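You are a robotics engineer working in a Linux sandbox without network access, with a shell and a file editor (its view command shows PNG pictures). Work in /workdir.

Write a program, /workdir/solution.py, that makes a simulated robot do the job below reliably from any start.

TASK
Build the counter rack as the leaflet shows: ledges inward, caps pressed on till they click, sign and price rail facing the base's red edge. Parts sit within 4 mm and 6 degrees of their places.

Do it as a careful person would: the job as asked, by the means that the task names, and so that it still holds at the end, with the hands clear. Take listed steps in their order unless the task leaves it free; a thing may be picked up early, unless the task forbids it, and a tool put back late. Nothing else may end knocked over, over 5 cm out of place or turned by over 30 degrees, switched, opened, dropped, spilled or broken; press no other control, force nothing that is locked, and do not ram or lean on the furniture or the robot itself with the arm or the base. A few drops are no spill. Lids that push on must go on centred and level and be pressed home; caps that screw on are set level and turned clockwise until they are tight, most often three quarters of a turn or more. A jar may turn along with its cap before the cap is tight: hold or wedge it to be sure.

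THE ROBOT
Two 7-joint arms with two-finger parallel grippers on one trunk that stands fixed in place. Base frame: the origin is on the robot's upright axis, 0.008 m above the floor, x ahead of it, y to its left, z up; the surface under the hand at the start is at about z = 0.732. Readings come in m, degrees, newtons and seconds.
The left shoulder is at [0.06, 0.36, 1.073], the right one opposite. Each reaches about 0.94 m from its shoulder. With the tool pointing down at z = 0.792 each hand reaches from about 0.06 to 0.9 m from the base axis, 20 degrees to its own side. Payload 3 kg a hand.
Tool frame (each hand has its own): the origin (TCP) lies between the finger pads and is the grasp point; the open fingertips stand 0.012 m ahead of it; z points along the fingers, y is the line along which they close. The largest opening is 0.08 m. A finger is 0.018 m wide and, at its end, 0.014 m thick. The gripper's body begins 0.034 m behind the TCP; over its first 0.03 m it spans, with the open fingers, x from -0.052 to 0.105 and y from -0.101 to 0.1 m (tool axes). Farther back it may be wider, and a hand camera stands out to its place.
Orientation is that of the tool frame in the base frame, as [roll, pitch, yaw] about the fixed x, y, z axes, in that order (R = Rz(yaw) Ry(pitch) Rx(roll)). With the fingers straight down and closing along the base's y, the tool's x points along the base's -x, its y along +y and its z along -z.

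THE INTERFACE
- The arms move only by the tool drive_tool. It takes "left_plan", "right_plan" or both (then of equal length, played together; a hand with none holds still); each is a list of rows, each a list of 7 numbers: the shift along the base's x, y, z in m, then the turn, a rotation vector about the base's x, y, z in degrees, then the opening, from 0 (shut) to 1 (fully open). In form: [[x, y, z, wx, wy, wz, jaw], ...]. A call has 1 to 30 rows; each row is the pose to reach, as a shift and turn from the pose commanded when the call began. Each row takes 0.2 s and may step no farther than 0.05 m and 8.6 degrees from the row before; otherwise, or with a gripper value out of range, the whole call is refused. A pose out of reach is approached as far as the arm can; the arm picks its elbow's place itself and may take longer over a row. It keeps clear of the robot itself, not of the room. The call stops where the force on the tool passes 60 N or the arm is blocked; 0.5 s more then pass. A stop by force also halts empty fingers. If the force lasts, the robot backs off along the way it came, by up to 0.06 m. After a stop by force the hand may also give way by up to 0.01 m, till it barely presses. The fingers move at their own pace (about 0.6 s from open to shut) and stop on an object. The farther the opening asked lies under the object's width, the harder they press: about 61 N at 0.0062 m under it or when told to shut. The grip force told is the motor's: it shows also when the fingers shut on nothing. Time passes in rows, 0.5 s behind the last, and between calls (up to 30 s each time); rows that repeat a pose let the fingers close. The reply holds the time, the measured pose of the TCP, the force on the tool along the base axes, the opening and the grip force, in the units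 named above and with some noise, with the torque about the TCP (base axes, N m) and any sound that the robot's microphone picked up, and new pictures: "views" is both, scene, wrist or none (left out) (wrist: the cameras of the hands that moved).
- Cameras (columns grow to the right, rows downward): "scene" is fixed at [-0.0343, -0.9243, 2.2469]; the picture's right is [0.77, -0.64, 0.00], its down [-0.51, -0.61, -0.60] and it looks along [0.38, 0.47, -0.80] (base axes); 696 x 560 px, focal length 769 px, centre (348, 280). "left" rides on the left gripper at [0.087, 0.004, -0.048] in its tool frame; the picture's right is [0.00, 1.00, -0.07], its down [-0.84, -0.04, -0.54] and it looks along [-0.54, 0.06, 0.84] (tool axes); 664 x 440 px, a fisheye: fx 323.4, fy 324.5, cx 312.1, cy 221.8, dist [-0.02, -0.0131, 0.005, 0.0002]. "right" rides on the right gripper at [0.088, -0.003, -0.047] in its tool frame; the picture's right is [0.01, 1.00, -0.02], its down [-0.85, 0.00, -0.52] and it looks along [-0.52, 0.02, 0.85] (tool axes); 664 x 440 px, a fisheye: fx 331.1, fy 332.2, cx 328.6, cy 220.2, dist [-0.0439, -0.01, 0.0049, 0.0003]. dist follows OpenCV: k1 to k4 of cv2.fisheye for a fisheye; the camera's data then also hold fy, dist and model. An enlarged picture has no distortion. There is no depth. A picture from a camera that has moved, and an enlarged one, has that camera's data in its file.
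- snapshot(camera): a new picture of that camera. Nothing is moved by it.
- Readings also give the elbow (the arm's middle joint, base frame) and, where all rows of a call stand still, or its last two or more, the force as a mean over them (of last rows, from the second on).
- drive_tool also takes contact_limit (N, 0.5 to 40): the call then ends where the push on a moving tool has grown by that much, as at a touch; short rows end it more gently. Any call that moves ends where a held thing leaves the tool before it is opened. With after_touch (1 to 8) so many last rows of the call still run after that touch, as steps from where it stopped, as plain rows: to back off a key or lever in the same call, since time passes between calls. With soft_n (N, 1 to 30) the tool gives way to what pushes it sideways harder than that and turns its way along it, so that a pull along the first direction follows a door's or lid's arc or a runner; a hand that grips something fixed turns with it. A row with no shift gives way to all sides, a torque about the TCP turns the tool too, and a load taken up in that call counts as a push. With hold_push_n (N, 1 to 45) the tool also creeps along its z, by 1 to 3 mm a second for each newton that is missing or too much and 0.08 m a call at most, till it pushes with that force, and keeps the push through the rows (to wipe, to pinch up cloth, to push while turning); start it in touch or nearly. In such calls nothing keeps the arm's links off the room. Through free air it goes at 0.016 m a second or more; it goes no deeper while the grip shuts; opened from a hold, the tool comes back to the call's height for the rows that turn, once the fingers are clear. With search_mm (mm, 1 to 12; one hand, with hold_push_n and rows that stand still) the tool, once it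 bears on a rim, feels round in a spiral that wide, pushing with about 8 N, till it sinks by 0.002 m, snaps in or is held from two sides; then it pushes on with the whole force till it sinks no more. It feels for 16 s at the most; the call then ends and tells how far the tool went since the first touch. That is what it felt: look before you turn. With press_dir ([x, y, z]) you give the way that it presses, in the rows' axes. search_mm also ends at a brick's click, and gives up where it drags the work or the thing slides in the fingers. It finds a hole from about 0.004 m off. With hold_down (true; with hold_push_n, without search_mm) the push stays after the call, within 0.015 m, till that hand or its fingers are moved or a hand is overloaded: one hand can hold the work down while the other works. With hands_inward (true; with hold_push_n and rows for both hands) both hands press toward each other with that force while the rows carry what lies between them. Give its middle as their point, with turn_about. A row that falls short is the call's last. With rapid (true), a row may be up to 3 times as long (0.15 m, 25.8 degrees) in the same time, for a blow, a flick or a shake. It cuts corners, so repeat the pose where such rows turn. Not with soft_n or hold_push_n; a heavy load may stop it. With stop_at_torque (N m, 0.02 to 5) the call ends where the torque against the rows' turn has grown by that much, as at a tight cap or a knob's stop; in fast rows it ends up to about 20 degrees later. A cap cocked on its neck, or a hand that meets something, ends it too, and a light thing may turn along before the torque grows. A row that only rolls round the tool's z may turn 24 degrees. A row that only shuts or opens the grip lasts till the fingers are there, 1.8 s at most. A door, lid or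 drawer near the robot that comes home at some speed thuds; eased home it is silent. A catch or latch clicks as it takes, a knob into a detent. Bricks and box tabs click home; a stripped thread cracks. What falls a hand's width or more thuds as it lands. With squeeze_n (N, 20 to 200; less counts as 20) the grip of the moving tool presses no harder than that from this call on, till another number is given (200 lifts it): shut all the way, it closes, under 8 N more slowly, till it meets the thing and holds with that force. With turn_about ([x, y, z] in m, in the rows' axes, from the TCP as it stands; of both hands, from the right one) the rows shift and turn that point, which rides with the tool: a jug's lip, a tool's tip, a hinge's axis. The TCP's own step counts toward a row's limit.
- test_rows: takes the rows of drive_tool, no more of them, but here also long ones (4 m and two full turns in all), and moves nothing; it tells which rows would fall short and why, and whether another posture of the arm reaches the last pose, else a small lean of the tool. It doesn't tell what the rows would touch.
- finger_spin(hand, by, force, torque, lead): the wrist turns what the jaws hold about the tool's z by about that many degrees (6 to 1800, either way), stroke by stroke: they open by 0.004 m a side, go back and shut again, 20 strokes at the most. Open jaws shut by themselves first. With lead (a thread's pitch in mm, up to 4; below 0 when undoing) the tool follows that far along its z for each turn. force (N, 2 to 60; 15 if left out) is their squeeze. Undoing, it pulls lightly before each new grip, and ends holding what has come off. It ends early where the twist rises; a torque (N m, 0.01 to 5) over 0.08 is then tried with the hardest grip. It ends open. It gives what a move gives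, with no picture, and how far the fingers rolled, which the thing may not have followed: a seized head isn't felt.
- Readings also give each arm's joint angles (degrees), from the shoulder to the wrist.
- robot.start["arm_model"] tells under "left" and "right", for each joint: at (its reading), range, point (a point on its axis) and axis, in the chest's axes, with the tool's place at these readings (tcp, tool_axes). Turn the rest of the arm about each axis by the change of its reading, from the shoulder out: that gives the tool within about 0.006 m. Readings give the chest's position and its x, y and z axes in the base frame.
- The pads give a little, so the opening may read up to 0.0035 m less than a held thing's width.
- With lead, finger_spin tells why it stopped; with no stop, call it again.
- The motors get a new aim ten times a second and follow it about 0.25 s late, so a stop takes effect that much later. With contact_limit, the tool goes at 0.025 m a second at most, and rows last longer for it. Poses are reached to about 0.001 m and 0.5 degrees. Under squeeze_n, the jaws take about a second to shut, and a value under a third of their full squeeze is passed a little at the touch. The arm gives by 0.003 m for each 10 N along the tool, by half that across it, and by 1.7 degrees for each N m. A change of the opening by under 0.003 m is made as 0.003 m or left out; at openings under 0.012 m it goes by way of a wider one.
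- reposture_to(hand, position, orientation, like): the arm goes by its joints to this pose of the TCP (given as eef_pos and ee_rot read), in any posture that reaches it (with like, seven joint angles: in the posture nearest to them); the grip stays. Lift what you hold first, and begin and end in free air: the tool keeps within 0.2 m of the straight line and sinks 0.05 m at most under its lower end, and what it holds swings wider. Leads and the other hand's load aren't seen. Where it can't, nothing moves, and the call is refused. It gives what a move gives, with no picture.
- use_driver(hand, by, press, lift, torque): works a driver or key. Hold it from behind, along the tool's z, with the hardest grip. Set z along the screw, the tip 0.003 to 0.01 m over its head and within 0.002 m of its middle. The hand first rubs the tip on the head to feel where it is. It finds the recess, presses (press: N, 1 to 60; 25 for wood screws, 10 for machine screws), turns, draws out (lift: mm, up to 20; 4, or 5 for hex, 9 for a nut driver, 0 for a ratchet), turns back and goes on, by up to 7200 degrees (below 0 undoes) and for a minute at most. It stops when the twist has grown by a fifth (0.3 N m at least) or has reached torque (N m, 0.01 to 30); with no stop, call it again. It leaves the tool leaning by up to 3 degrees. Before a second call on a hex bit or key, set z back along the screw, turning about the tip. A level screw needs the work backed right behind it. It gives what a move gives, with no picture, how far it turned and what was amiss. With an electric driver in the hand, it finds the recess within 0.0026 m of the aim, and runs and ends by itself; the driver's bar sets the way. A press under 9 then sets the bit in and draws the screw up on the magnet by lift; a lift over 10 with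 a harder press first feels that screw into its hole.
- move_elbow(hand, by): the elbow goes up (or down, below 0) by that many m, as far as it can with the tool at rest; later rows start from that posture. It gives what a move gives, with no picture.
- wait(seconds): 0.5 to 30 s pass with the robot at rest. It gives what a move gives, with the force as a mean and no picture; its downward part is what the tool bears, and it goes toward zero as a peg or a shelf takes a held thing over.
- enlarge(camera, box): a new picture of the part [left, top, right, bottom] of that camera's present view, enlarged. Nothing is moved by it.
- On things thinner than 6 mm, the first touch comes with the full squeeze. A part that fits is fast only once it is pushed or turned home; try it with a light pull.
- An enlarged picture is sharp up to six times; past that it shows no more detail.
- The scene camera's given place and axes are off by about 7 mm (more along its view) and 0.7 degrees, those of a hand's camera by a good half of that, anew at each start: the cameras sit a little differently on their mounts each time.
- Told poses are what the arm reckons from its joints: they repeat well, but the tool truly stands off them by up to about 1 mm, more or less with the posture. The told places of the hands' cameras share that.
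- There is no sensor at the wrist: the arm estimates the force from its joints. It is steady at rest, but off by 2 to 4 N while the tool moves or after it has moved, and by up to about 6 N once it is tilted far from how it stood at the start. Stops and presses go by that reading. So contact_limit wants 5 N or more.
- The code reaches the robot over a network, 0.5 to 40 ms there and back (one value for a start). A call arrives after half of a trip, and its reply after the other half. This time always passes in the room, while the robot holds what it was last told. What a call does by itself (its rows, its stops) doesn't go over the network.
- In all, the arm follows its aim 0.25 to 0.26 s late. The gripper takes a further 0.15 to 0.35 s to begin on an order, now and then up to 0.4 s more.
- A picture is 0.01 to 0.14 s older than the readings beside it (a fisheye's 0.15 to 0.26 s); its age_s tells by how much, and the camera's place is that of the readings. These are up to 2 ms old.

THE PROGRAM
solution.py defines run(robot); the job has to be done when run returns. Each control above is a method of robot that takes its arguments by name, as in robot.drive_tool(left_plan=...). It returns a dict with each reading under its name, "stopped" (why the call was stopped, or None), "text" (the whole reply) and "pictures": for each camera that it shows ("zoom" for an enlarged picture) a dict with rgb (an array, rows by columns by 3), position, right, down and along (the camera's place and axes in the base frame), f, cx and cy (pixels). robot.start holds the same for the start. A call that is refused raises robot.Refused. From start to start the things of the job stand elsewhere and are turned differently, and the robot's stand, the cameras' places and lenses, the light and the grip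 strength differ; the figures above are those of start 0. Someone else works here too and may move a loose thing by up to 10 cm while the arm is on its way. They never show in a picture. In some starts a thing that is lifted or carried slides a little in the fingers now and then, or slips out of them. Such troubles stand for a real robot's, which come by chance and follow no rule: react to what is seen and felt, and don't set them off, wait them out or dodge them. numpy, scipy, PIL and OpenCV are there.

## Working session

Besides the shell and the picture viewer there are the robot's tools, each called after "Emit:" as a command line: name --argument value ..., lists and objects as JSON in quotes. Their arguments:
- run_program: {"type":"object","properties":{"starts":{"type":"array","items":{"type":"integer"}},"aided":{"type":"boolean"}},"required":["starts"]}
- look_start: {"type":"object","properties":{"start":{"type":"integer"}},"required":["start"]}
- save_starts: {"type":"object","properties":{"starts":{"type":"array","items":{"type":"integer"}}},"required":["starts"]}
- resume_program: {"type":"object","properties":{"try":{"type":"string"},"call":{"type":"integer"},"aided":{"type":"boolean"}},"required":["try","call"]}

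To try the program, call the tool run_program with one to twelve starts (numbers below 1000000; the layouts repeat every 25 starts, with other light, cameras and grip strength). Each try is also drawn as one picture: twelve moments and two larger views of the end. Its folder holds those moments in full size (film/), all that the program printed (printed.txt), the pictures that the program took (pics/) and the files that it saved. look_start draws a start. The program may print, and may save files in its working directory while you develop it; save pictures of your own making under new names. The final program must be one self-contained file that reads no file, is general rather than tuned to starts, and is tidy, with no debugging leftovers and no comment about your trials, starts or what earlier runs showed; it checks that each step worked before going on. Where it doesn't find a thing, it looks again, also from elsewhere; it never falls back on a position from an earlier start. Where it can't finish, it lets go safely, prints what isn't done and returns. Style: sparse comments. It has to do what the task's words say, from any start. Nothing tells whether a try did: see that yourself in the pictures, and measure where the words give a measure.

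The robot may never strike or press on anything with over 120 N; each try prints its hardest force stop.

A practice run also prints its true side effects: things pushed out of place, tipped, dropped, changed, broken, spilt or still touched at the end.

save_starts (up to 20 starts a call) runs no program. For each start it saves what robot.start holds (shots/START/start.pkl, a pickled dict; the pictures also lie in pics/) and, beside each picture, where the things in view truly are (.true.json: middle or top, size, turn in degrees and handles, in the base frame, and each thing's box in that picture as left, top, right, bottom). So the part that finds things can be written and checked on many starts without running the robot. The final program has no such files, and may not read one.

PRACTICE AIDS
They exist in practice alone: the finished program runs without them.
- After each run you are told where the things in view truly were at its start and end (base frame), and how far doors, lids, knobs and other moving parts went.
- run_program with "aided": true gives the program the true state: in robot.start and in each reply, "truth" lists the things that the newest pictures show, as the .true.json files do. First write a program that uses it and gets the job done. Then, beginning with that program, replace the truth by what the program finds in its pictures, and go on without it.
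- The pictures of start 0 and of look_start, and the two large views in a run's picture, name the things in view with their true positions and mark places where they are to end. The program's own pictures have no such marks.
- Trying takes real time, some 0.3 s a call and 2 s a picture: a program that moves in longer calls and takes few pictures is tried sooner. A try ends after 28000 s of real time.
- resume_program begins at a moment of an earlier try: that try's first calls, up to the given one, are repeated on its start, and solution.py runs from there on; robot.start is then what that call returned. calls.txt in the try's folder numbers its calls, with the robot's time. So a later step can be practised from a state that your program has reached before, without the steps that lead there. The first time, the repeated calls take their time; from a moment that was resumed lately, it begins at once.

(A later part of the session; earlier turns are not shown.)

View /workdir/pics/m1.png

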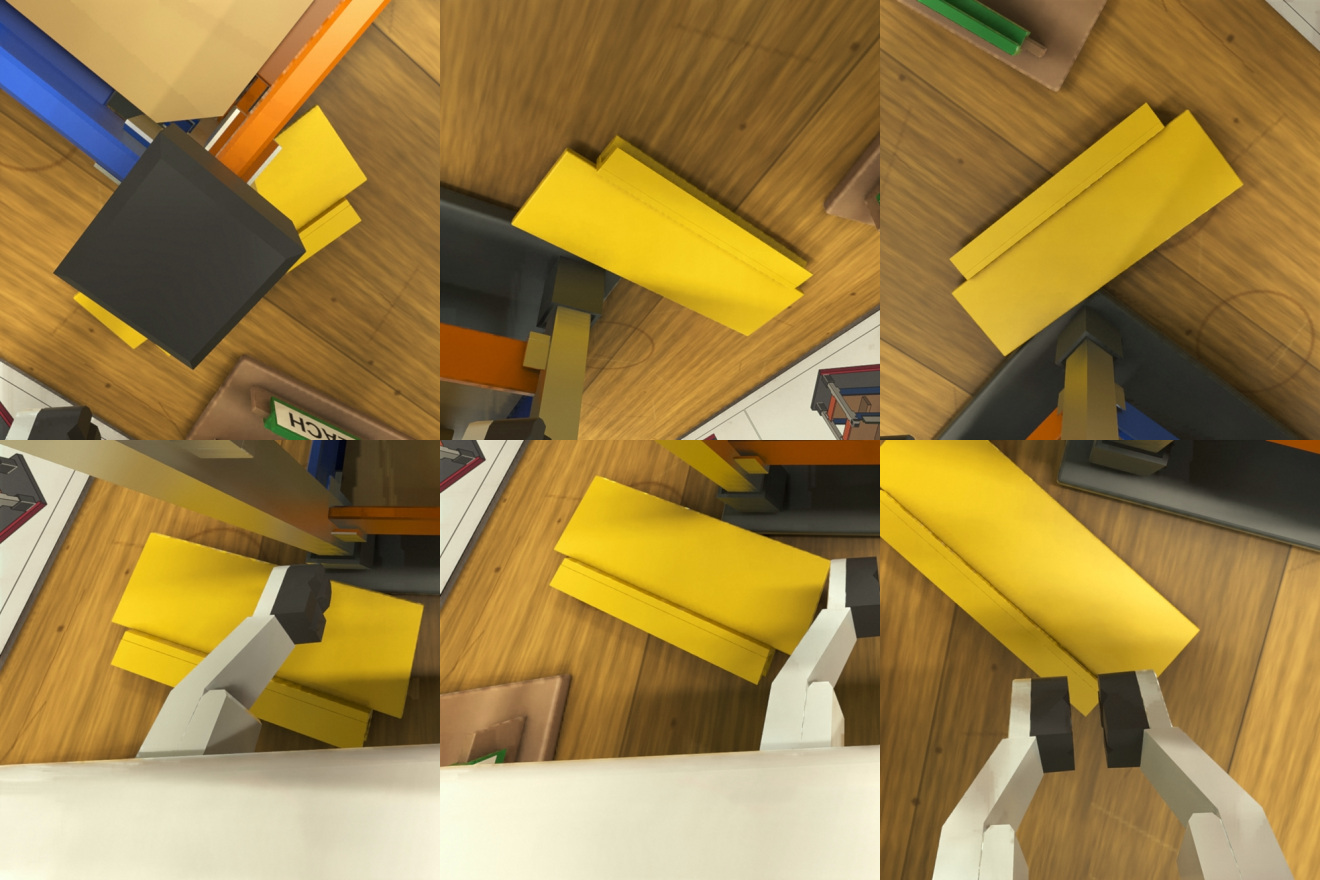

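```bash
cd /workdir && ls && ls src dev && wc -l src/* && cat dev/opts.py && cat mk.sh final.sh
```

```text
data
dev
final.sh
mk.sh
mont.py
pics
runs
shots
solution.py
src
start0
dev:
alldry.sh
debug.py
drops.py
dry.py
e1.py
e2.py
e3.py
e4.py
e5.py
e6.py
ed.py
explib.py
hunts.py
leaf.py
leaf2.py
ledge.py
lib.py
m0.py
m1.py
m2.py
m3.py
meas.py
mount1.pkl
opts.py
p.sh
rest.py
restore.py
routes.py
s.sh
show.py
slips.py
stand.py
surv.py
t.py
t1.py
t2.py
t_cal.py
tilt.py
tr.py
warp.py

src:
a_core.py
b_fit.py
c_find.py
c_fine.py
c_hunt.py
d_arm.py
e_plan.py
f_rack.py
g_cell.py
h_handle.py
j_job.py
   217 src/a_core.py
   356 src/b_fit.py
   225 src/c_find.py
   109 src/c_fine.py
   156 src/c_hunt.py
   260 src/d_arm.py
   314 src/e_plan.py
   112 src/f_rack.py
   277 src/g_cell.py
   380 src/h_handle.py
   287 src/j_job.py
  2693 total
DROPS={'post':.08,'long beam':.08,'short beam':.06,'board':.1,'cap':.15,'sign':.4,'price rail':.3}
cat src/*.py dev/restore.py dev/debug.py dev/opts.py > solution.py && python3 -c "import solution"
cat src/*.py | grep -v '#D$' > solution.py && python3 -c "import solution"
```

```bash
cd /workdir && cat src/h_handle.py src/j_job.py
```

```text
# ---------------------------------------------------------------- handling

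DRAWN = 36 * MM


class Fitter(Cell):
    """Takes, passes, sets down and mounts parts."""

    def __init__(self, robot):
        super().__init__(robot)
        self.reserved, self.planned = [], []

    def source(self, arm, thing, grasps, room=None):
        tools = [[hover(thing, grasp, by) for by in (0.04, 0)] for grasp in grasps]
        return Station(room or self.room(), arm, grasps, tools)

    def targets(self, arm, grasps, seats, leeway=0.0):
        room, barred = self.room(), [undercuts(seats[0].kind, grasp) for grasp in grasps]
        for seat, symmetry in itertools.product(seats, seats[0].kind.symmetries):
            target = Station(room, arm, grasps, carrying(grasps, seat.way(symmetry)), leeway)
            target.effort[np.flatnonzero(barred)] = np.inf
            yield target, seat, symmetry

    def look_again(self, arm, thing, within):
        """Makes sure that the thing still stands as the plan took it to."""
        expected = thing.pose
        if not self.confirm([self.glance(arm, thing.corners)], thing):
            thing.lost = True
            raise Trouble(f"a {thing.kind.name} is not where it was")
        if np.any(np.greater(apart(thing.pose, expected), (within, within / MM))):
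            raise Trouble(f"a {thing.kind.name} stands otherwise than it seemed")

    def seize(self, arm, thing, grasp):
        """Shuts the fingers on the thing, after a last look at it."""
        with arm.attempt(hover(thing, grasp, 0)):
            self.travel(arm, hover(thing, grasp, 0.04))
            self.look_again(arm, thing, 6 * MM)
            roomy = self.room().finger_gap(hover(thing, grasp, 2 * MM), opening(grasp.width, True)) > 2.9 * MM
            arm.jaw = opening(grasp.width, roomy)
            arm.go(hover(thing, grasp, 0.024))
            arm.trim(0.7 * MM)
            if arm.reaches(hover(thing, grasp, -0.8 * MM * (tilt_of(thing.pose) > 8)), 5 * MM):
                arm.set_jaw(0.0)
                print('   width %.1f %.1f'%(arm.width*1e3,grasp.width*1e3))  #D
                if max(MM, 0.6 * grasp.width - 3 * MM) < arm.width < grasp.width + 4.5 * MM:
                    return
                arm.set_jaw(opening(max(grasp.width, arm.width)))
            thing.lost = True
            arm.go(hover(thing, grasp, 0.04))
            raise Trouble(f"the fingers missed a {thing.kind.name}")

    def way_out(self, arm, lift):
        """Tool poses that lift what was just seized, after drawing it out from under anything that overhangs it."""
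        room = self.room()

        def least_gap(*moves):
            way = filled_in([pose(at=move) @ arm.aim for move in moves], 5 * MM)
            return min(room.arm_gap(arm, T) for T in way)

        if not arm.held.in_stand and least_gap(0.3 * lift, lift, lift + 0.06 * EZ) < 0:
            for length, up, yaw in itertools.product(np.arange(0.01, 0.16, 0.015), (0.1, 0.4), range(0, 360, 20)):
                out = length * turn(EZ, yaw)[:3, 0]
                moves = up * lift, up * lift + out, lift + out
                if least_gap(*moves[:2]) > -0.5 * MM and least_gap(0.4 * lift + out, 0.2 * EZ + out) > 6 * MM:
                    return [pose(at=move) @ arm.aim for move in moves]
        return [pose(at=lift) @ arm.aim]

    def take(self, arm, thing, grasp):
        print('take',thing.kind.name,arm.hand,thing.centre,round(tilt_of(thing.pose)),grasp.tool[:3,3]*1e3,grasp.tool[:3,2])  #D
        self.seize(arm, thing, grasp)
        thing.taken_from = thing.pose
        lift = (hover(thing, grasp, 0.035) - hover(thing, grasp, 0))[:3, 3]
        arm.take_hold(thing, grasp)
        # A leaning grip swings the thing's foot aside, and its stand with it: bring both back first.
        swung = (thing.pose - thing.taken_from)[:3, 3] * (1, 1, 0)
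        if np.linalg.norm(swung) > 3 * MM:
            arm.go(pose(at=-swung) @ arm.aim, step=5 * MM)
        arm.go(*self.way_out(arm, lift), step=8 * MM)
        if tilt_of(thing.taken_from) > 8:
            self.check_grip(arm, [self.glance(arm, thing.corners)], rolled=True)

    def rake(self, arm, thing, move, riders, grasps):
        """Draws a thing along with the fingertips, and with it the riders; False if the hand has no room for it."""
        way = [raised(thing.pose, 0.05), thing.pose, pose(at=move + 3.5 * MM * unit(move)) @ thing.pose]
        _, hook = best_grasp(Station(self.room(thing), arm, grasps, carrying(grasps, way[:2])),
                             Station(self.room(*riders), arm, grasps, carrying(grasps, way[1:])))
        if not hook:
            return False
        ((above, hooked, drawn),) = carrying([hook], way)
        print('rake',thing.kind.name,move*1e3,hooked[:3,3],hooked[:3,2],hooked[:3,0],round(hook.cost,1))  #D
        with arm.attempt(hooked):
            arm.open_wide()
            self.travel(arm, above)
            self.look_again(arm, thing, 3 * MM)
            arm.set_jaw(opening(hook.width))
            arm.trim()
            arm.reaches(hooked)
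            if apart(arm.pose, hooked)[0] < 7 * MM:
                arm.go(hooked)
                arm.reaches(drawn, 2 * MM, 35 if thing.kind is BASE else 8)
                for rider in riders:
                    rider.pose = pose(at=move) @ rider.pose
            arm.go(pose(at=-2 * MM * unit(move)) @ arm.aim, raised(arm.aim, 0.05), step=0.012)
            self.look_again(arm, thing, 0.015)
        return True

    def can_slide(self, thing, move):
        room = Room(self.besides(*self.riders(thing)))
        way = filled_in([raised(thing.pose, 2 * MM), pose(at=move + 2 * MM * EZ) @ thing.pose], 4 * MM)
        gaps = [room.gap(thing.moved(T)) for T in way]
        return min(gaps) >= min(gaps[0] - 0.5 * MM, 2 * MM) and self.bench.margin(thing.centre + move) > 0.02

    def draw_clear(self, thing):
        """Draws a thing that no hand can take a little way toward open bench; False if there is no way to."""
        arm = self.nearer_arm(thing.centre)
        toward = arm.shoulder + 0.62 * EX - thing.centre
        headings = sorted((turn(EZ, yaw)[:3, 0] for yaw in range(0, 360, 15)), key=lambda heading: -heading @ toward)
        return any(self.can_slide(thing, move) and self.rake(arm, thing, move, [thing], hooks(thing, move))
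                   for move in (length * heading for length in (0.07, 0.035) for heading in headings))

    def uncover(self, thing):
        """Pushes the rack a little aside from a thing that has fallen behind it; False if there is no way to."""
        base, nearer = self.rack.base, self.nearer_arm(thing.centre)
        behind, aside, _ = base.local(thing.centre)
        for arm in (nearer, self.other(nearer)) if behind > 0.08 and abs(aside) < 0.2 else []:
            away = -arm.side * base.pose[:3, 1]
            if -0.02 < (base.centre - self.planned[0].centre) @ away < 0.14 and self.can_slide(base, 0.06 * away):
                if self.rake(arm, base, 0.06 * away, self.rack.things, shoves(base, arm.side)):
                    return True
        return False

    def draw_stand(self):
        """Draws the stand of the sign a little nearer, by the price rail in it; False if it can come no nearer."""
        riders = [thing for thing in self.things if thing.kind is SIGN_STAND or thing.kind is not POST and thing.in_stand]
        room = Room(self.besides(*riders))
        for rail in (thing for thing in riders if thing.kind is RAIL):
            arm = self.nearer_arm(rail.centre)
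            inward = unit(rail.pose[:3, 1] * rail.local(arm.shoulder)[1] * (1, 1, 0))
            for length in np.arange(DRAWN - (rail.pose - rail.home)[:3, 3] @ inward, 0.012, -4 * MM):
                if all(room.gap(rider.moved(pose(at=length * inward) @ rider.pose)) > 3 * MM for rider in riders):
                    return self.rake(arm, rail, length * inward, riders, hooks(rail, inward, 0.045, [0]))
        return False

    def check_grip(self, arm, views, rolled=False):
        """Measures how the thing sits between the fingers; True if it has slid."""
        thing, tool, others = arm.held, arm.pose, self.besides(arm.held)
        play, corners = 0.4 * len(views) ** 2, thing.corners
        worth, best = best_fit(views, [thing.moved(thing.pose)], 3 * (play, 0.25), others, 2.5 * MM, tool)
        each = [support([view], [best], others) for view in views]
        if min(each) < 0.8:
            guesses = [thing.moved(tool @ shift(x * MM, 0, z * MM) @ turn(EY, pitch) @ arm.grip)
                       for x, z, pitch in itertools.product((-6, 0, 6), (0, 5), range(-15, 16, 5))]
            if rolled:
                guesses += [thing.turned(thing.kind.length, roll) for roll in range(-60, 61, 15)]
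            play = 3 if rolled else 0.25
            for guess in guesses:
                fit_pose(views, guess, (4, play, 4, 2 * play, 4, play), others, 4 * MM, tool)
            slid_worth, slid = likeliest(views, [best, *filter(arm.pinches, guesses)], others)
            gains = np.subtract([support([view], [slid], others) for view in views], each)
            if slid_worth > worth + 0.1: print('   slid',round(worth,2),round(slid_worth,2),gains)  #D
            if slid_worth > worth + 0.1 and gains.mean() > 0.08 and gains[0] > (0.05 if thing.kind is CAP else -0.05):
                worth, best = slid_worth, slid
        D=inv(tool)@best.pose@inv(arm.grip);print('   grip %.2f'%worth,np.array(each),D[:3,3]*1e3,np.degrees(rotvec(D[:3,:3])))  #D
        if worth > CLEAR:
            arm.grip, thing.pose = inv(tool) @ best.pose, best.pose
        return np.abs(thing.corners - corners).max() > 2 * MM

    def line_up(self, arm):
        """Measures the rack against the hand, and returns the pictures."""
        near, far = self.watch(arm, np.vstack([self.rack.corners, arm.held.corners]))
        before=self.rack.base.pose;aim=far.pose  #D
        worth = self.rack.track([near], self.things, 2.5 * MM)
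        self.rack.register(far, self.things)
        print('   track %.2f %.2f'%(worth,support([far],self.rack.things[:5],self.things)),(self.rack.base.pose-before)[:2,3]*1e3,round(apart(self.rack.base.pose,before)[1],2),round(apart(aim,far.pose)[1],2))  #D
        if max(worth, support([far], self.rack.things[:5], self.things)) < CLEAR:
            raise Trouble("the rack has moved")
        self.rack.take_up_play([near, far], self.things)
        return [near, far]

    def advance(self, arm, seat, symmetry, k, passed):
        """Lines the held thing up and brings it along one leg of the seat's way."""
        beside, between = (k == n and seat.steps[1][0] > 0 for n in (1, 2))
        for nudge in (0, 1.5, -1.5) if beside else (0, 0):
            views = self.line_up(arm)
            if not between and self.check_grip(arm, views) and beside:
                # Down here the posts hide too much of a beam to tell how it has slid.
                arm.go(passed[0])
                self.check_grip(arm, self.line_up(arm))
            (tools,) = carrying([arm.hold], seat.way(shift(x=nudge * MM) @ symmetry))
            if not best_grasp(Station(self.room(), arm, [arm.hold], [tools], (1.5 + abs(nudge) + between) * MM))[1]:
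                raise Trouble(f"the {seat.name} has shifted in the fingers")
            arm.go(tools[k])
            arm.trim(0.4 * MM if beside else 0.6 * MM)
            passed[k:], force = [tools[k]], arm.force
            # The force reading drifts, so a first touch may be false.
            arrived = arm.reaches(tools[k + 1]) or arm.reaches(tools[k + 1])
            if not arrived: print('   touch',k,nudge,arm.force,(arm.pose-tools[k+1])[:3,3]*1e3)  #D
            D=inv(seat.way(symmetry)[k+1])@arm.held.pose;print('   leg',k,D[:3,3]*1e3,np.degrees(rotvec(D[:3,:3])),arm.force)  #D
            if arrived and not (beside and np.linalg.norm((arm.force - force)[:2]) > 7):
                arm.grip = arm.grip @ shift(x=-nudge * MM)
                return
            arm.go(tools[k], step=0.012)
        raise Trouble(f"the {seat.name} does not go in")

    def press_home(self, arm):
        """Presses down, harder and harder, till a click is heard; False if it jams instead."""
        top = arm.aim
        for _ in range(23):
            sunk = (top - arm.pose)[2, 3]
            if arm.heard_click or arm.force[2] > 52 or sunk > 8 * MM or arm.drive([raised(arm.aim, -2.5 * MM)]):
                break
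        print('   pressed',arm.heard_click,arm.force,(top-arm.pose)[2,3]*1e3)  #D
        arm.go(raised(top, min(0.5 * MM - sunk, 0)), step=6 * MM)
        return arm.heard_click or sunk > 4 * MM

    def press_with_tips(self, arm, cap):
        """Presses on the middle of a cap that has slid in the grip, with the lowest edge of the shut fingers."""
        edge = 9 * MM * np.clip(10 * arm.aim[2, 0], -1, 1)
        tool = pose(arm.aim[:3, :3], cap.frame(z=17)[:3, 3]) @ shift(edge, 0, -12 * MM)
        arm.set_jaw(0.0)
        arm.go(raised(tool, 0.012))
        if arm.reaches(tool, 2 * MM):
            self.press_home(arm)
        arm.go(raised(tool, 0.04))
        arm.open_wide()

    def mount(self, arm, seat, symmetry):
        thing, passed = arm.held, []
        print('mount',seat.name,arm.hand)  #D
        (tools,) = carrying([arm.hold], seat.way(symmetry))
        with arm.attempt(tools[-1]):
            self.travel(arm, tools[0])
            arm.heard = ""
            try:
                for k in range(len(tools) - 1):
                    self.advance(arm, seat, symmetry, k, passed)
                if thing.kind is CAP and not self.press_home(arm):
                    raise Trouble(f"the {seat.name} jams")
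                arm.let_go()
                seat.thing, thing.pose = thing, seat.place() @ symmetry
            finally:
                arm.go(*passed[::-1], step=0.012)
        if thing.kind is CAP and not arm.heard_click:
            seat.thing, thing.lost = None, True
            self.press_with_tips(arm, thing)
            if not arm.heard_click:
                raise Trouble(f"the {seat.name} does not click")
            seat.thing, thing.lost = thing, False
        near, far = self.watch(arm, self.rack.corners)
        self.rack.register(far, self.things)
        if not self.check_seat([near, far], seat):
            raise Trouble(f"the {seat.name} may not sit right")

    def straighten(self, seat):
        """Pushes a sign that has tipped forward on its beam back with one finger, and lets it settle slowly."""
        grasps, room = square_grasps(seat.kind, self.scale), self.room(seat.thing)
        way = [seat.place() @ shift(0, y * MM, z * MM) for y, z in ((0, 45), (0, 0), (13.5, 0), (5.5, 0))]
        _, grasp, arm = min(((*best_grasp(Station(room, arm, grasps, carrying(grasps, way), MM)), arm)
                             for arm in self.arms), key=first)
        if not grasp:
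            raise Trouble(f"no hand reaches the {seat.name}")
        ((above, around, pushed, eased),) = carrying([grasp], way)
        print('straighten',arm.hand,grasp.tool[:3,3]*1e3)  #D
< truncated lines 266-370 >
...rm.attempt(place @ inv(arm.grip)):
            self.travel(arm, raised(place, 0.04) @ inv(arm.grip))
        self.check_grip(arm, [self.glance(arm, thing.corners)])
        arm.reaches(raised(place, 6 * MM) @ inv(arm.grip), 5 * MM)
        arm.reaches(raised(place, -0.5 * MM) @ inv(arm.grip), 2 * MM)
        arm.let_go()
        arm.go(raised(arm.aim, 0.04), step=0.012)
        thing.pose = place
        if not self.confirm([self.glance(arm, thing.corners)], thing):
            thing.lost = True
            raise Trouble(f"a {thing.kind.name} did not stay as it was set down")


# ---------------------------------------------------------------- the job

PATIENCE = 50


def footprint(points):
    return cv2.convexHull(np.float32(points[:, :2] / MM))


def cross(a, b):
    return cv2.intersectConvexConvex(a, b)[0] > 0


class Job(Fitter):
    def __init__(self, robot):
        super().__init__(robot)
        self.sited, self.doubtful, self.cleared = False, False, set()

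    @property
    def dear(self):
        """The cost from which a change of grip is better than going straight to the seat."""
        return 9 + MISSED * sum(len(arm.misses) for arm in self.arms)

    def strays(self):
        """The loose things that have tumbled or lie on the rack, the topmost first."""
        base = footprint(self.rack.base.corners)
        found = [thing for thing in self.loose if tilt_of(thing.pose) > 8 or cross(footprint(thing.corners), base)]
        return sorted(found, key=lambda thing: -thing.centre[2])

    def covers_others(self, thing):
        return any(cross(footprint(thing.corners), footprint(other.corners))
                   for other in [self.rack.base, *self.loose] if other is not thing)

    def places_aside(self, arm, thing, hold):
        for rest in sorted(thing.kind.resting_poses(), key=lambda T: -T[2, :3] @ thing.pose[2, :3])[:3]:
            yield from self.handy_places(arm, thing, hold, rest[:3, :3])

    def set_down_somewhere(self, arm, places):
        """Sets the held thing down at the first of the places that it has a way to; False if there is none."""
        room, tried = self.room(), []
        for place in places:
            if all(np.any(np.greater(apart(place, other), (0.03, 20))) for other in tried):
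                if room.route(arm, arm.aim, raised(place, 0.04) @ inv(arm.grip)):
                    self.set_down(arm, place)
                    return True
                tried.append(place)
            if len(tried) > 12:
                break
        return False

    def take_away(self, thing):
        """Takes a thing that is in the way, if a hand can and has room to put it aside."""
        for arm in self.arms[::1 if thing.kind in (BOARD, RAIL, SIGN) else -1]:
            _, grasp = best_grasp(self.source(arm, thing, all_grasps(thing)))
            if grasp and next(self.places_aside(arm, thing, grasp), None) is not None:
                self.take(arm, thing, grasp)
                self.cleared.add(thing)
                return True
        return False

    def remoteness(self, centre):
        """What it costs the hands to build the rack there."""
        return sum((max(0, np.linalg.norm((centre - arm.shoulder)[:2]) - easy) / 0.02) ** 2
                   for arm, easy in zip(self.arms, (0.72, 0.685)))

    def plan_site(self):
        """Where to slide the base so that both hands reach it: its poses on the way and the ground it covers."""
        base, best = self.rack.base, (np.inf,)
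        outline = base.world(box(0.103, 0.148, 0.0))
        others = [(thing.kind, footprint(thing.corners)) for thing in self.besides(*self.rack.things)]
        for x, y, bent in itertools.product(np.arange(0.56, 0.75, 0.005), np.arange(-0.12, 0.15, 0.005), (0, 1)):
            move = np.append((x, y) - base.pose[:2, 3], 0)
            cost = self.remoteness(base.pose[:3, 3] + move) + np.linalg.norm(move) + 2 * abs(move[1]) + 0.1 * bent
            if cost < best[0] and self.bench.margin(outline + move).min() > 0:
                moves = [0 * move, move * (1, 1 - bent, 1), move]
                ground = [np.vstack([base.corners + a, outline + b]) for a, b in zip(moves, moves[1:])]
                cost += sum({LONG: 1, SHORT: 1, CAP: 0.7, BOARD: 3}.get(kind, np.inf) for kind, hull in others
                            if any(cross(hull, footprint(points)) for points in ground))
                if cost < best[0]:
                    best = cost, [pose(at=m) @ base.pose for m in moves], ground
        if best[0] == np.inf:
            self.palette = None
            raise Trouble("the base can't be brought within reach")
        return best[1:]

    def slide_base(self, way):
        base, room = self.rack.base, self.room(*self.rack.things)
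        for arm in self.arms:
            grasps = [grasp for grasp in grasps_for(BASE, self.scale)
                      if arm.side * base.pose[1, :3] @ grasp.tool[:3, 3] > 0]
            _, grasp = best_grasp(self.source(arm, base, grasps), Station(room, arm, grasps, carrying(grasps, way)))
            if grasp:
                self.seize(arm, base, grasp)
        stops = [raised(way[0], 4 * MM), *(raised(T, 4 * MM) for T in way[1:]), way[-1]]
        moves = filled_in([way[0], *stops], 7 * MM) @ inv(way[0])
        holders = [arm for arm in self.arms if not arm.jaw]
        base.lost = True
        if not holders or drive_arms(self.robot, {arm: moves @ arm.aim for arm in holders}):
            raise Trouble("the base does not slide")
        base.lost = False
        self.relocate(base, moves[-1] @ base.pose)
        for arm in holders:
            arm.let_go()
            arm.go(raised(arm.aim, 0.04))
            arm.lookout = None
        self.check_rack(2)

    def prepare_site(self):
        """Clears the base's way and the space round it, and then slides it within reach of both hands."""
        base = self.rack.base
        way, ground = self.plan_site()
        self.planned = finished_rack(base.moved(way[-1])).things[:-2]
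        self.reserved = [self.planned[0].world(box(0.11, 0.17, 0.0)), *ground]
        print('base',base.pose[:2,3],[T[:2,3] for T in way[1:]],round(self.remoteness(way[-1][:3,3]),1))  #D
        for thing in self.strays() + sorted(self.loose, key=lambda thing: (-thing.radius, thing.centre[1])):
            in_way = any(cross(footprint(thing.corners), footprint(points)) for points in ground)
            if (in_way or self.shut_in(thing)) and self.take_away(thing):
                return
            if in_way:
                raise Trouble(f"a {thing.kind.name} can't be cleared out of the base's way")
        self.slide_base(way)
        self.sited, self.reserved = apart(base.pose, way[-1])[0] < 0.012, self.reserved[:1]

    def shut_in(self, thing):
        """Whether the finished rack would stand too close to the thing to take it."""
        if np.linalg.norm(thing.centre - self.planned[0].centre) > 0.35 or thing.kind is POST:
            return False
        arm, grasps = self.nearer_arm(thing.centre), all_grasps(thing)
        built_in = [self.rack.base, *(post for post in self.things if post.kind is POST)]
        free, hemmed = (best_grasp(self.source(arm, thing, grasps, self.room(*built_in, parts=parts)))[0]
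                        for parts in ([], self.planned))
        return hemmed > free + (20 if thing in self.cleared else 2.5)

    def fetch(self, seats):
        """Takes the next part, after any that has strayed or is about to be shut in."""
        kind = seats[0].kind
        due = [thing for thing in self.loose if thing.kind is kind]
        if kind is POST and any(self.shut_in(thing) and self.take_away(thing) for thing in self.loose):
            return
        for thing in self.strays():
            if thing in due and (plan := self.choose([thing], seats)):
                break
            if self.covers_others(thing) and self.take_away(thing):
                return
        else:
            plan = self.choose(due, seats)
        if kind in (SIGN, RAIL) and due[0].in_stand and (not plan or plan[2].cost > 1.4) and self.draw_stand():
            return
        if plan:
            arm, thing, grasp, seats = plan
            self.take(arm, thing, grasp)
            self.deliver(arm, seats)
        elif not any(self.draw_clear(thing) or self.uncover(thing) for thing in due if not thing.in_stand):
            for thing in due:
                thing.lost = True
            raise Trouble(f"no hand can take a {kind.name}")

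    def choose(self, things, seats):
        """Which part to take, and how: arm, thing, grasp and the seats that it is meant for."""
        plans, grasps = {}, all_grasps(things[0]) if len(things) == 1 else grasps_for(seats[0].kind, self.scale)
        for arm in self.arms:
            sources = [self.source(arm, thing, grasps) for thing in things]
            for target, seat, _ in self.targets(arm, grasps, seats):
                for i, source in enumerate(sources):
                    cost, grasp = best_grasp(target, source)
                    if cost < plans.get((i, seats.index(seat)), [np.inf])[0]:
                        plans[i, seats.index(seat)] = cost, arm, things[i], grasp, [seat]
        costs = [[plans.get((i, j), [99])[0] for j in range(len(seats))] for i in range(len(things))]
        print('   costs',np.round(costs,1).tolist())  #D
        chosen = [plans[pair] for pair in zip(*linear_sum_assignment(costs)) if plans.get(pair, [np.inf])[0] < self.dear]
        if chosen:
            return min(chosen, key=lambda plan: np.linalg.norm(plan[2].centre - plan[1].shoulder))[1:]
        plans = [(*self.plan_detour(arm, thing, seats), seats) for arm in self.arms for thing in things]
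        cost, *plan = min(plans, key=first)
        return plan if cost < np.inf else None

    def plan_detour(self, arm, thing, seats):
        """Cost and way to take a thing that has to change its grip before it can be mounted."""
        best = np.inf, arm, thing, None
        source = self.source(arm, thing, all_grasps(thing))
        for _ in range(25):
            cost, grasp = best_grasp(source)
            if cost >= best[0]:
                break
            cost += 0 if from_above(grasp) else min(self.plan_passing(arm, grasp, seats)[0], 30)
            best = min(best, (cost, arm, thing, grasp), key=first)
            source.shun(hover(thing, grasp, 0), np.inf)
        return best

    def deliver(self, arm, seats):
        """Mounts the held thing, or changes the grip on it, or puts it aside if it isn't due."""
        thing = arm.held
        if self.sited and seats and thing.kind is seats[0].kind:
            cost, seat, symmetry = min(((best_grasp(target)[0], seat, symmetry) for target, seat, symmetry
                                        in self.targets(arm, [arm.hold], seats, 1.2 * MM)), key=first)
            if cost < np.inf and arm.balks < 2:
                return self.mount(arm, seat, symmetry)
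            if from_above(arm.hold) and self.set_down_somewhere(arm, self.places_to_regrip(arm, seats)):
                return
            if arm.balks < 4 and self.pass_over(arm, seats):
                return
        if not self.set_down_somewhere(arm, self.places_aside(arm, thing, arm.hold)):
            raise Trouble(f"there is no room to put a {thing.kind.name} down")

    def places_to_regrip(self, arm, seats):
        """Places to stand the held thing on, from which a hand can take it straight to a seat."""
        thing, grasps = arm.held, grasps_for(arm.held.kind, self.scale)
        targets = [target for taker in self.arms for target, _, _ in self.targets(taker, grasps, seats)]
        targets, tried = [target for target in targets if best_grasp(target)[1]], []
        for place in self.handy_places(arm, thing, arm.hold, np.eye(3), (0.06, 0.035, 0.021)):
            if all(np.any(np.greater(apart(place, other), (0.03, 40))) for other in tried):
                tried.append(place)
                stood = thing.moved(place)
                sources = {taker: self.source(taker, stood, grasps, self.room(parts=[stood])) for taker in self.arms}
                if any(best_grasp(target, sources[target.arm])[0] < min(best_grasp(target)[0] + 2, self.dear - 0.5)
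                       for target in targets):
                    yield place

    def step(self):
        """Does what the state of the work calls for next."""
        holder = next((arm for arm in self.arms if arm.held), None)
        for arm in self.arms:
            if not arm.held and not arm.jaw:
                arm.let_go()
        if not self.palette:
            self.survey()
        elif self.lost:
            self.search(max(self.lost, key=lambda thing: thing.radius))
        elif self.doubtful:
            self.check_rack(4 if self.rack.things[1:] else 2)
            self.doubtful = False
            if self.sited and not self.rack.things[1:]:
                self.sited = apart(self.rack.base.pose, self.planned[0].pose)[0] < 0.015
        elif holder:
            self.deliver(holder, self.rack.open_seats())
        elif not self.sited:
            self.prepare_site()
        else:
            self.fetch(self.rack.open_seats())

    def build(self):
        """Works till the rack is complete and looked over, or till it makes no more headway."""
        headway, patience = 0, PATIENCE
        while patience > 0:
            patience -= 1
            try:
                if not self.palette or self.rack.open_seats() or self.lost:
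                    self.step()
                else:
                    self.check_rack(4)
                    if self.rack.sign.tilt < 5:
                        return True
                    self.straighten(self.rack.sign)
            except Exception as trouble:
                print(f"Setback: {trouble}")
                if not isinstance(trouble,Trouble): print(__import__('traceback').format_exc()[-900:])  #D
                self.doubtful, patience = bool(self.palette), patience - 2
            if self.rack and len(self.rack.things) + self.sited > headway:
                headway, patience = len(self.rack.things) + self.sited, PATIENCE
                for arm in self.arms:
                    arm.misses.clear()
        return False

    def withdraw(self):
        for arm in sorted(self.arms, key=lambda arm: not arm.held):
            try:
                if arm.held:
                    self.deliver(arm, [])
                elif not arm.jaw:
                    arm.let_go()
                self.park(arm)
            except (Trouble, self.robot.Refused) as trouble:
                print(f"Setback: {trouble}")


def run(robot):
    job = Job(robot)
    done = job.build()
    job.withdraw()
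    if done:
        print("The rack is built.")
    elif job.rack:
        print("Not done:", ", ".join(seat.name for seat in job.rack.seats if not seat.thing) or "the last check")
    else:
        print("Not done: the whole rack, as its parts were not found")
```

```bash
cd /workdir && sed -n 262,380p src/h_handle.py
```

```text
        if not grasp:
            raise Trouble(f"no hand reaches the {seat.name}")
        ((above, around, pushed, eased),) = carrying([grasp], way)
        print('straighten',arm.hand,grasp.tool[:3,3]*1e3)  #D
        with arm.attempt(eased):
            arm.jaw = grasp.width + 16 * MM
            self.travel(arm, above)
            arm.trim()
            if arm.reaches(around):
                arm.reaches(pushed, MM)
                arm.go(eased, step=0.3 * MM)
            arm.go(around, above, step=6 * MM)

    def meeting_spots(self):
        """Points in the air over the bench for passing things, each with a cost."""
        base, spots = self.rack.base, []
        for x, y, z in itertools.product((0.56, 0.64), (-0.24, -0.12, 0, 0.12, 0.24), (0.2, 0.33)):
            spot = np.array([x, y, self.bench.level + z])
            over_rack = np.all(np.abs(base.local(spot)[:2]) < (0.14, 0.19))
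            if self.bench.margin(spot) > 0.05 and (z > 0.3 or not over_rack):
                spots.append((spot, over_rack + z))
        return spots

    def plan_passing(self, giver, hold, seats):
        """Cost, the other hand's grasp and where they can meet; a grasp that can mount the thing comes first."""
        taker = self.other(giver)
        grasps = square_grasps(seats[0].kind, self.scale)
        meeting = Meeting(self.meeting_spots(), giver, hold, taker, grasps)
        cost, grasp = min((best_grasp(target, meeting) for target, _, _ in self.targets(taker, grasps, seats)), key=first)
        if not grasp:
            cost, grasp = best_grasp(meeting)
            cost += 10
        return cost, grasp, meeting

    def pass_over(self, giver, seats):
        """Passes the held thing to the other hand; False if the hands have no way to meet."""
        taker, thing, room = self.other(giver), giver.held, self.room()
        _, grasp, meeting = self.plan_passing(giver, giver.hold, seats)
        for _, place in meeting.ranked(grasp) if grasp else []:
            tools = place @ inv(giver.grip), place @ grasp.tool
            if (room.arm_gap(giver, tools[0]) >= AMPLE and room.arm_gap(taker, tools[1]) >= AMPLE
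                    and Room(giver.limbs(tools[0])).hand_gap(taker, tools[1]) >= AMPLE
                    and Room(taker.limbs(tools[1])).hand_gap(giver, tools[0]) >= AMPLE):
                break
        else:
            return False
        print('pass',place[:3,3],tools[0][:3,2],tools[1][:3,2],grasp.tool[:3,3]*1e3)  #D
        self.park(taker)
        self.follow(giver, tools[0])
        taker.jaw = opening(grasp.width, True)
        self.follow(taker, tools[1] @ shift(z=-0.05))
        self.check_grip(giver, self.look_together(giver, thing.corners), rolled=True)
        tool = thing.pose @ grasp.tool
        taker.go(tool @ shift(z=-0.03))
        taker.trim()
        if taker.reaches(tool):
            taker.set_jaw(0.0)
        print('   width %.1f %.1f'%(taker.width*1e3,grasp.width*1e3),taker.force)  #D
        leaver = taker
        if not taker.jaw and abs(taker.width - grasp.width) < 3 * MM:
            taker.take_hold(thing, grasp)
            leaver = giver
        leaver.let_go()
        leaver.go(leaver.aim @ shift(z=-0.05), step=0.012)
        self.park(leaver)
        if leaver is taker:
            giver.balks += 2
            raise Trouble(f"the other hand missed the {thing.kind.name}")
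        return True

    def free_places(self, thing, attitude, clearance):
        """Poses for the thing on bare bench, those close to other things and to the thing itself first."""
        chart = Chart(*IN_REACH, 2 * MM)
        free = np.ones(chart.shape, np.uint8)
        for points in [*self.reserved, *(other.corners for other in self.besides(thing))]:
            cv2.fillConvexPoly(free, cv2.convexHull(np.int32(chart.pixel(points).round())), 0)
        space = ndimage.distance_transform_edt(np.pad(free, 1))[1:-1, 1:-1] * chart.step
        space = np.float32(np.minimum(space, self.bench.margin(chart.xy)))
        spots, places, costs = chart.xy[::4, ::4], [], []
        spots = spots[space[::4, ::4] >= min(clearance, space[::4, ::4].max())]
        for yaw in range(0, 360, 15):
            T = turn(EZ, yaw) @ pose(attitude)
            outline = thing.moved(T).world(np.vstack([thing.kind.skin[::25], thing.kind.corners]))
            gaps = sample(space, chart.pixel(spots[:, None] + outline[:, :2]))
            cost = 6 * gaps.mean(1) + np.linalg.norm(spots - thing.pose[:2, 3], axis=1) + 3e-4 * apart(T, thing.pose)[1]
            cost += 0.5 * ramp(self.bench.margin(spots), 0.09, 0.02) ** 2
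            bare = gaps.min(1) > clearance
            places += [pose(T[:3, :3], (*spot, self.bench.level - outline[:, 2].min())) for spot in spots[bare]]
            costs += list(cost[bare])
        return np.reshape(places, (-1, 4, 4))[np.argsort(costs)]

    def handy_places(self, arm, thing, hold, attitude, clearances=(0.021,)):
        """The free places where the hand can set the thing down, and take it again once the rack stands."""
        room = self.room(thing, parts=self.planned)
        for clearance in clearances:
            places = self.free_places(thing, attitude, clearance)
            tools = np.stack([raised(places, 0.04), places], axis=1) @ inv(hold.grip)
            reach = np.linalg.norm(places[:, :2, 3] - arm.shoulder[:2], axis=1)
            easy = np.flatnonzero((reach < 0.77) & (arm.strain(tools[:, 1]) < 0.9))
            if len(easy):
                bare = Station(Room([], self.bench), arm, [hold], tools[easy[:1]], 2 * MM).crowding(0)
                for k in sorted(easy[::len(easy) // 3000 + 1], key=lambda k: reach[k] > 0.7) if bare < np.inf else []:
                    if best_grasp(Station(room, arm, [hold], tools[[k]], 2 * MM * (bare > 0)))[0] < hold.cost + bare + 3:
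                        yield places[k]

    def set_down(self, arm, place):
        thing = arm.held
        print('set down',thing.kind.name,place[:2,3],round(tilt_of(place)))  #D
        with arm.attempt(place @ inv(arm.grip)):
            self.travel(arm, raised(place, 0.04) @ inv(arm.grip))
        self.check_grip(arm, [self.glance(arm, thing.corners)])
        arm.reaches(raised(place, 6 * MM) @ inv(arm.grip), 5 * MM)
        arm.reaches(raised(place, -0.5 * MM) @ inv(arm.grip), 2 * MM)
        arm.let_go()
        arm.go(raised(arm.aim, 0.04), step=0.012)
        thing.pose = place
        if not self.confirm([self.glance(arm, thing.corners)], thing):
            thing.lost = True
            raise Trouble(f"a {thing.kind.name} did not stay as it was set down")
```

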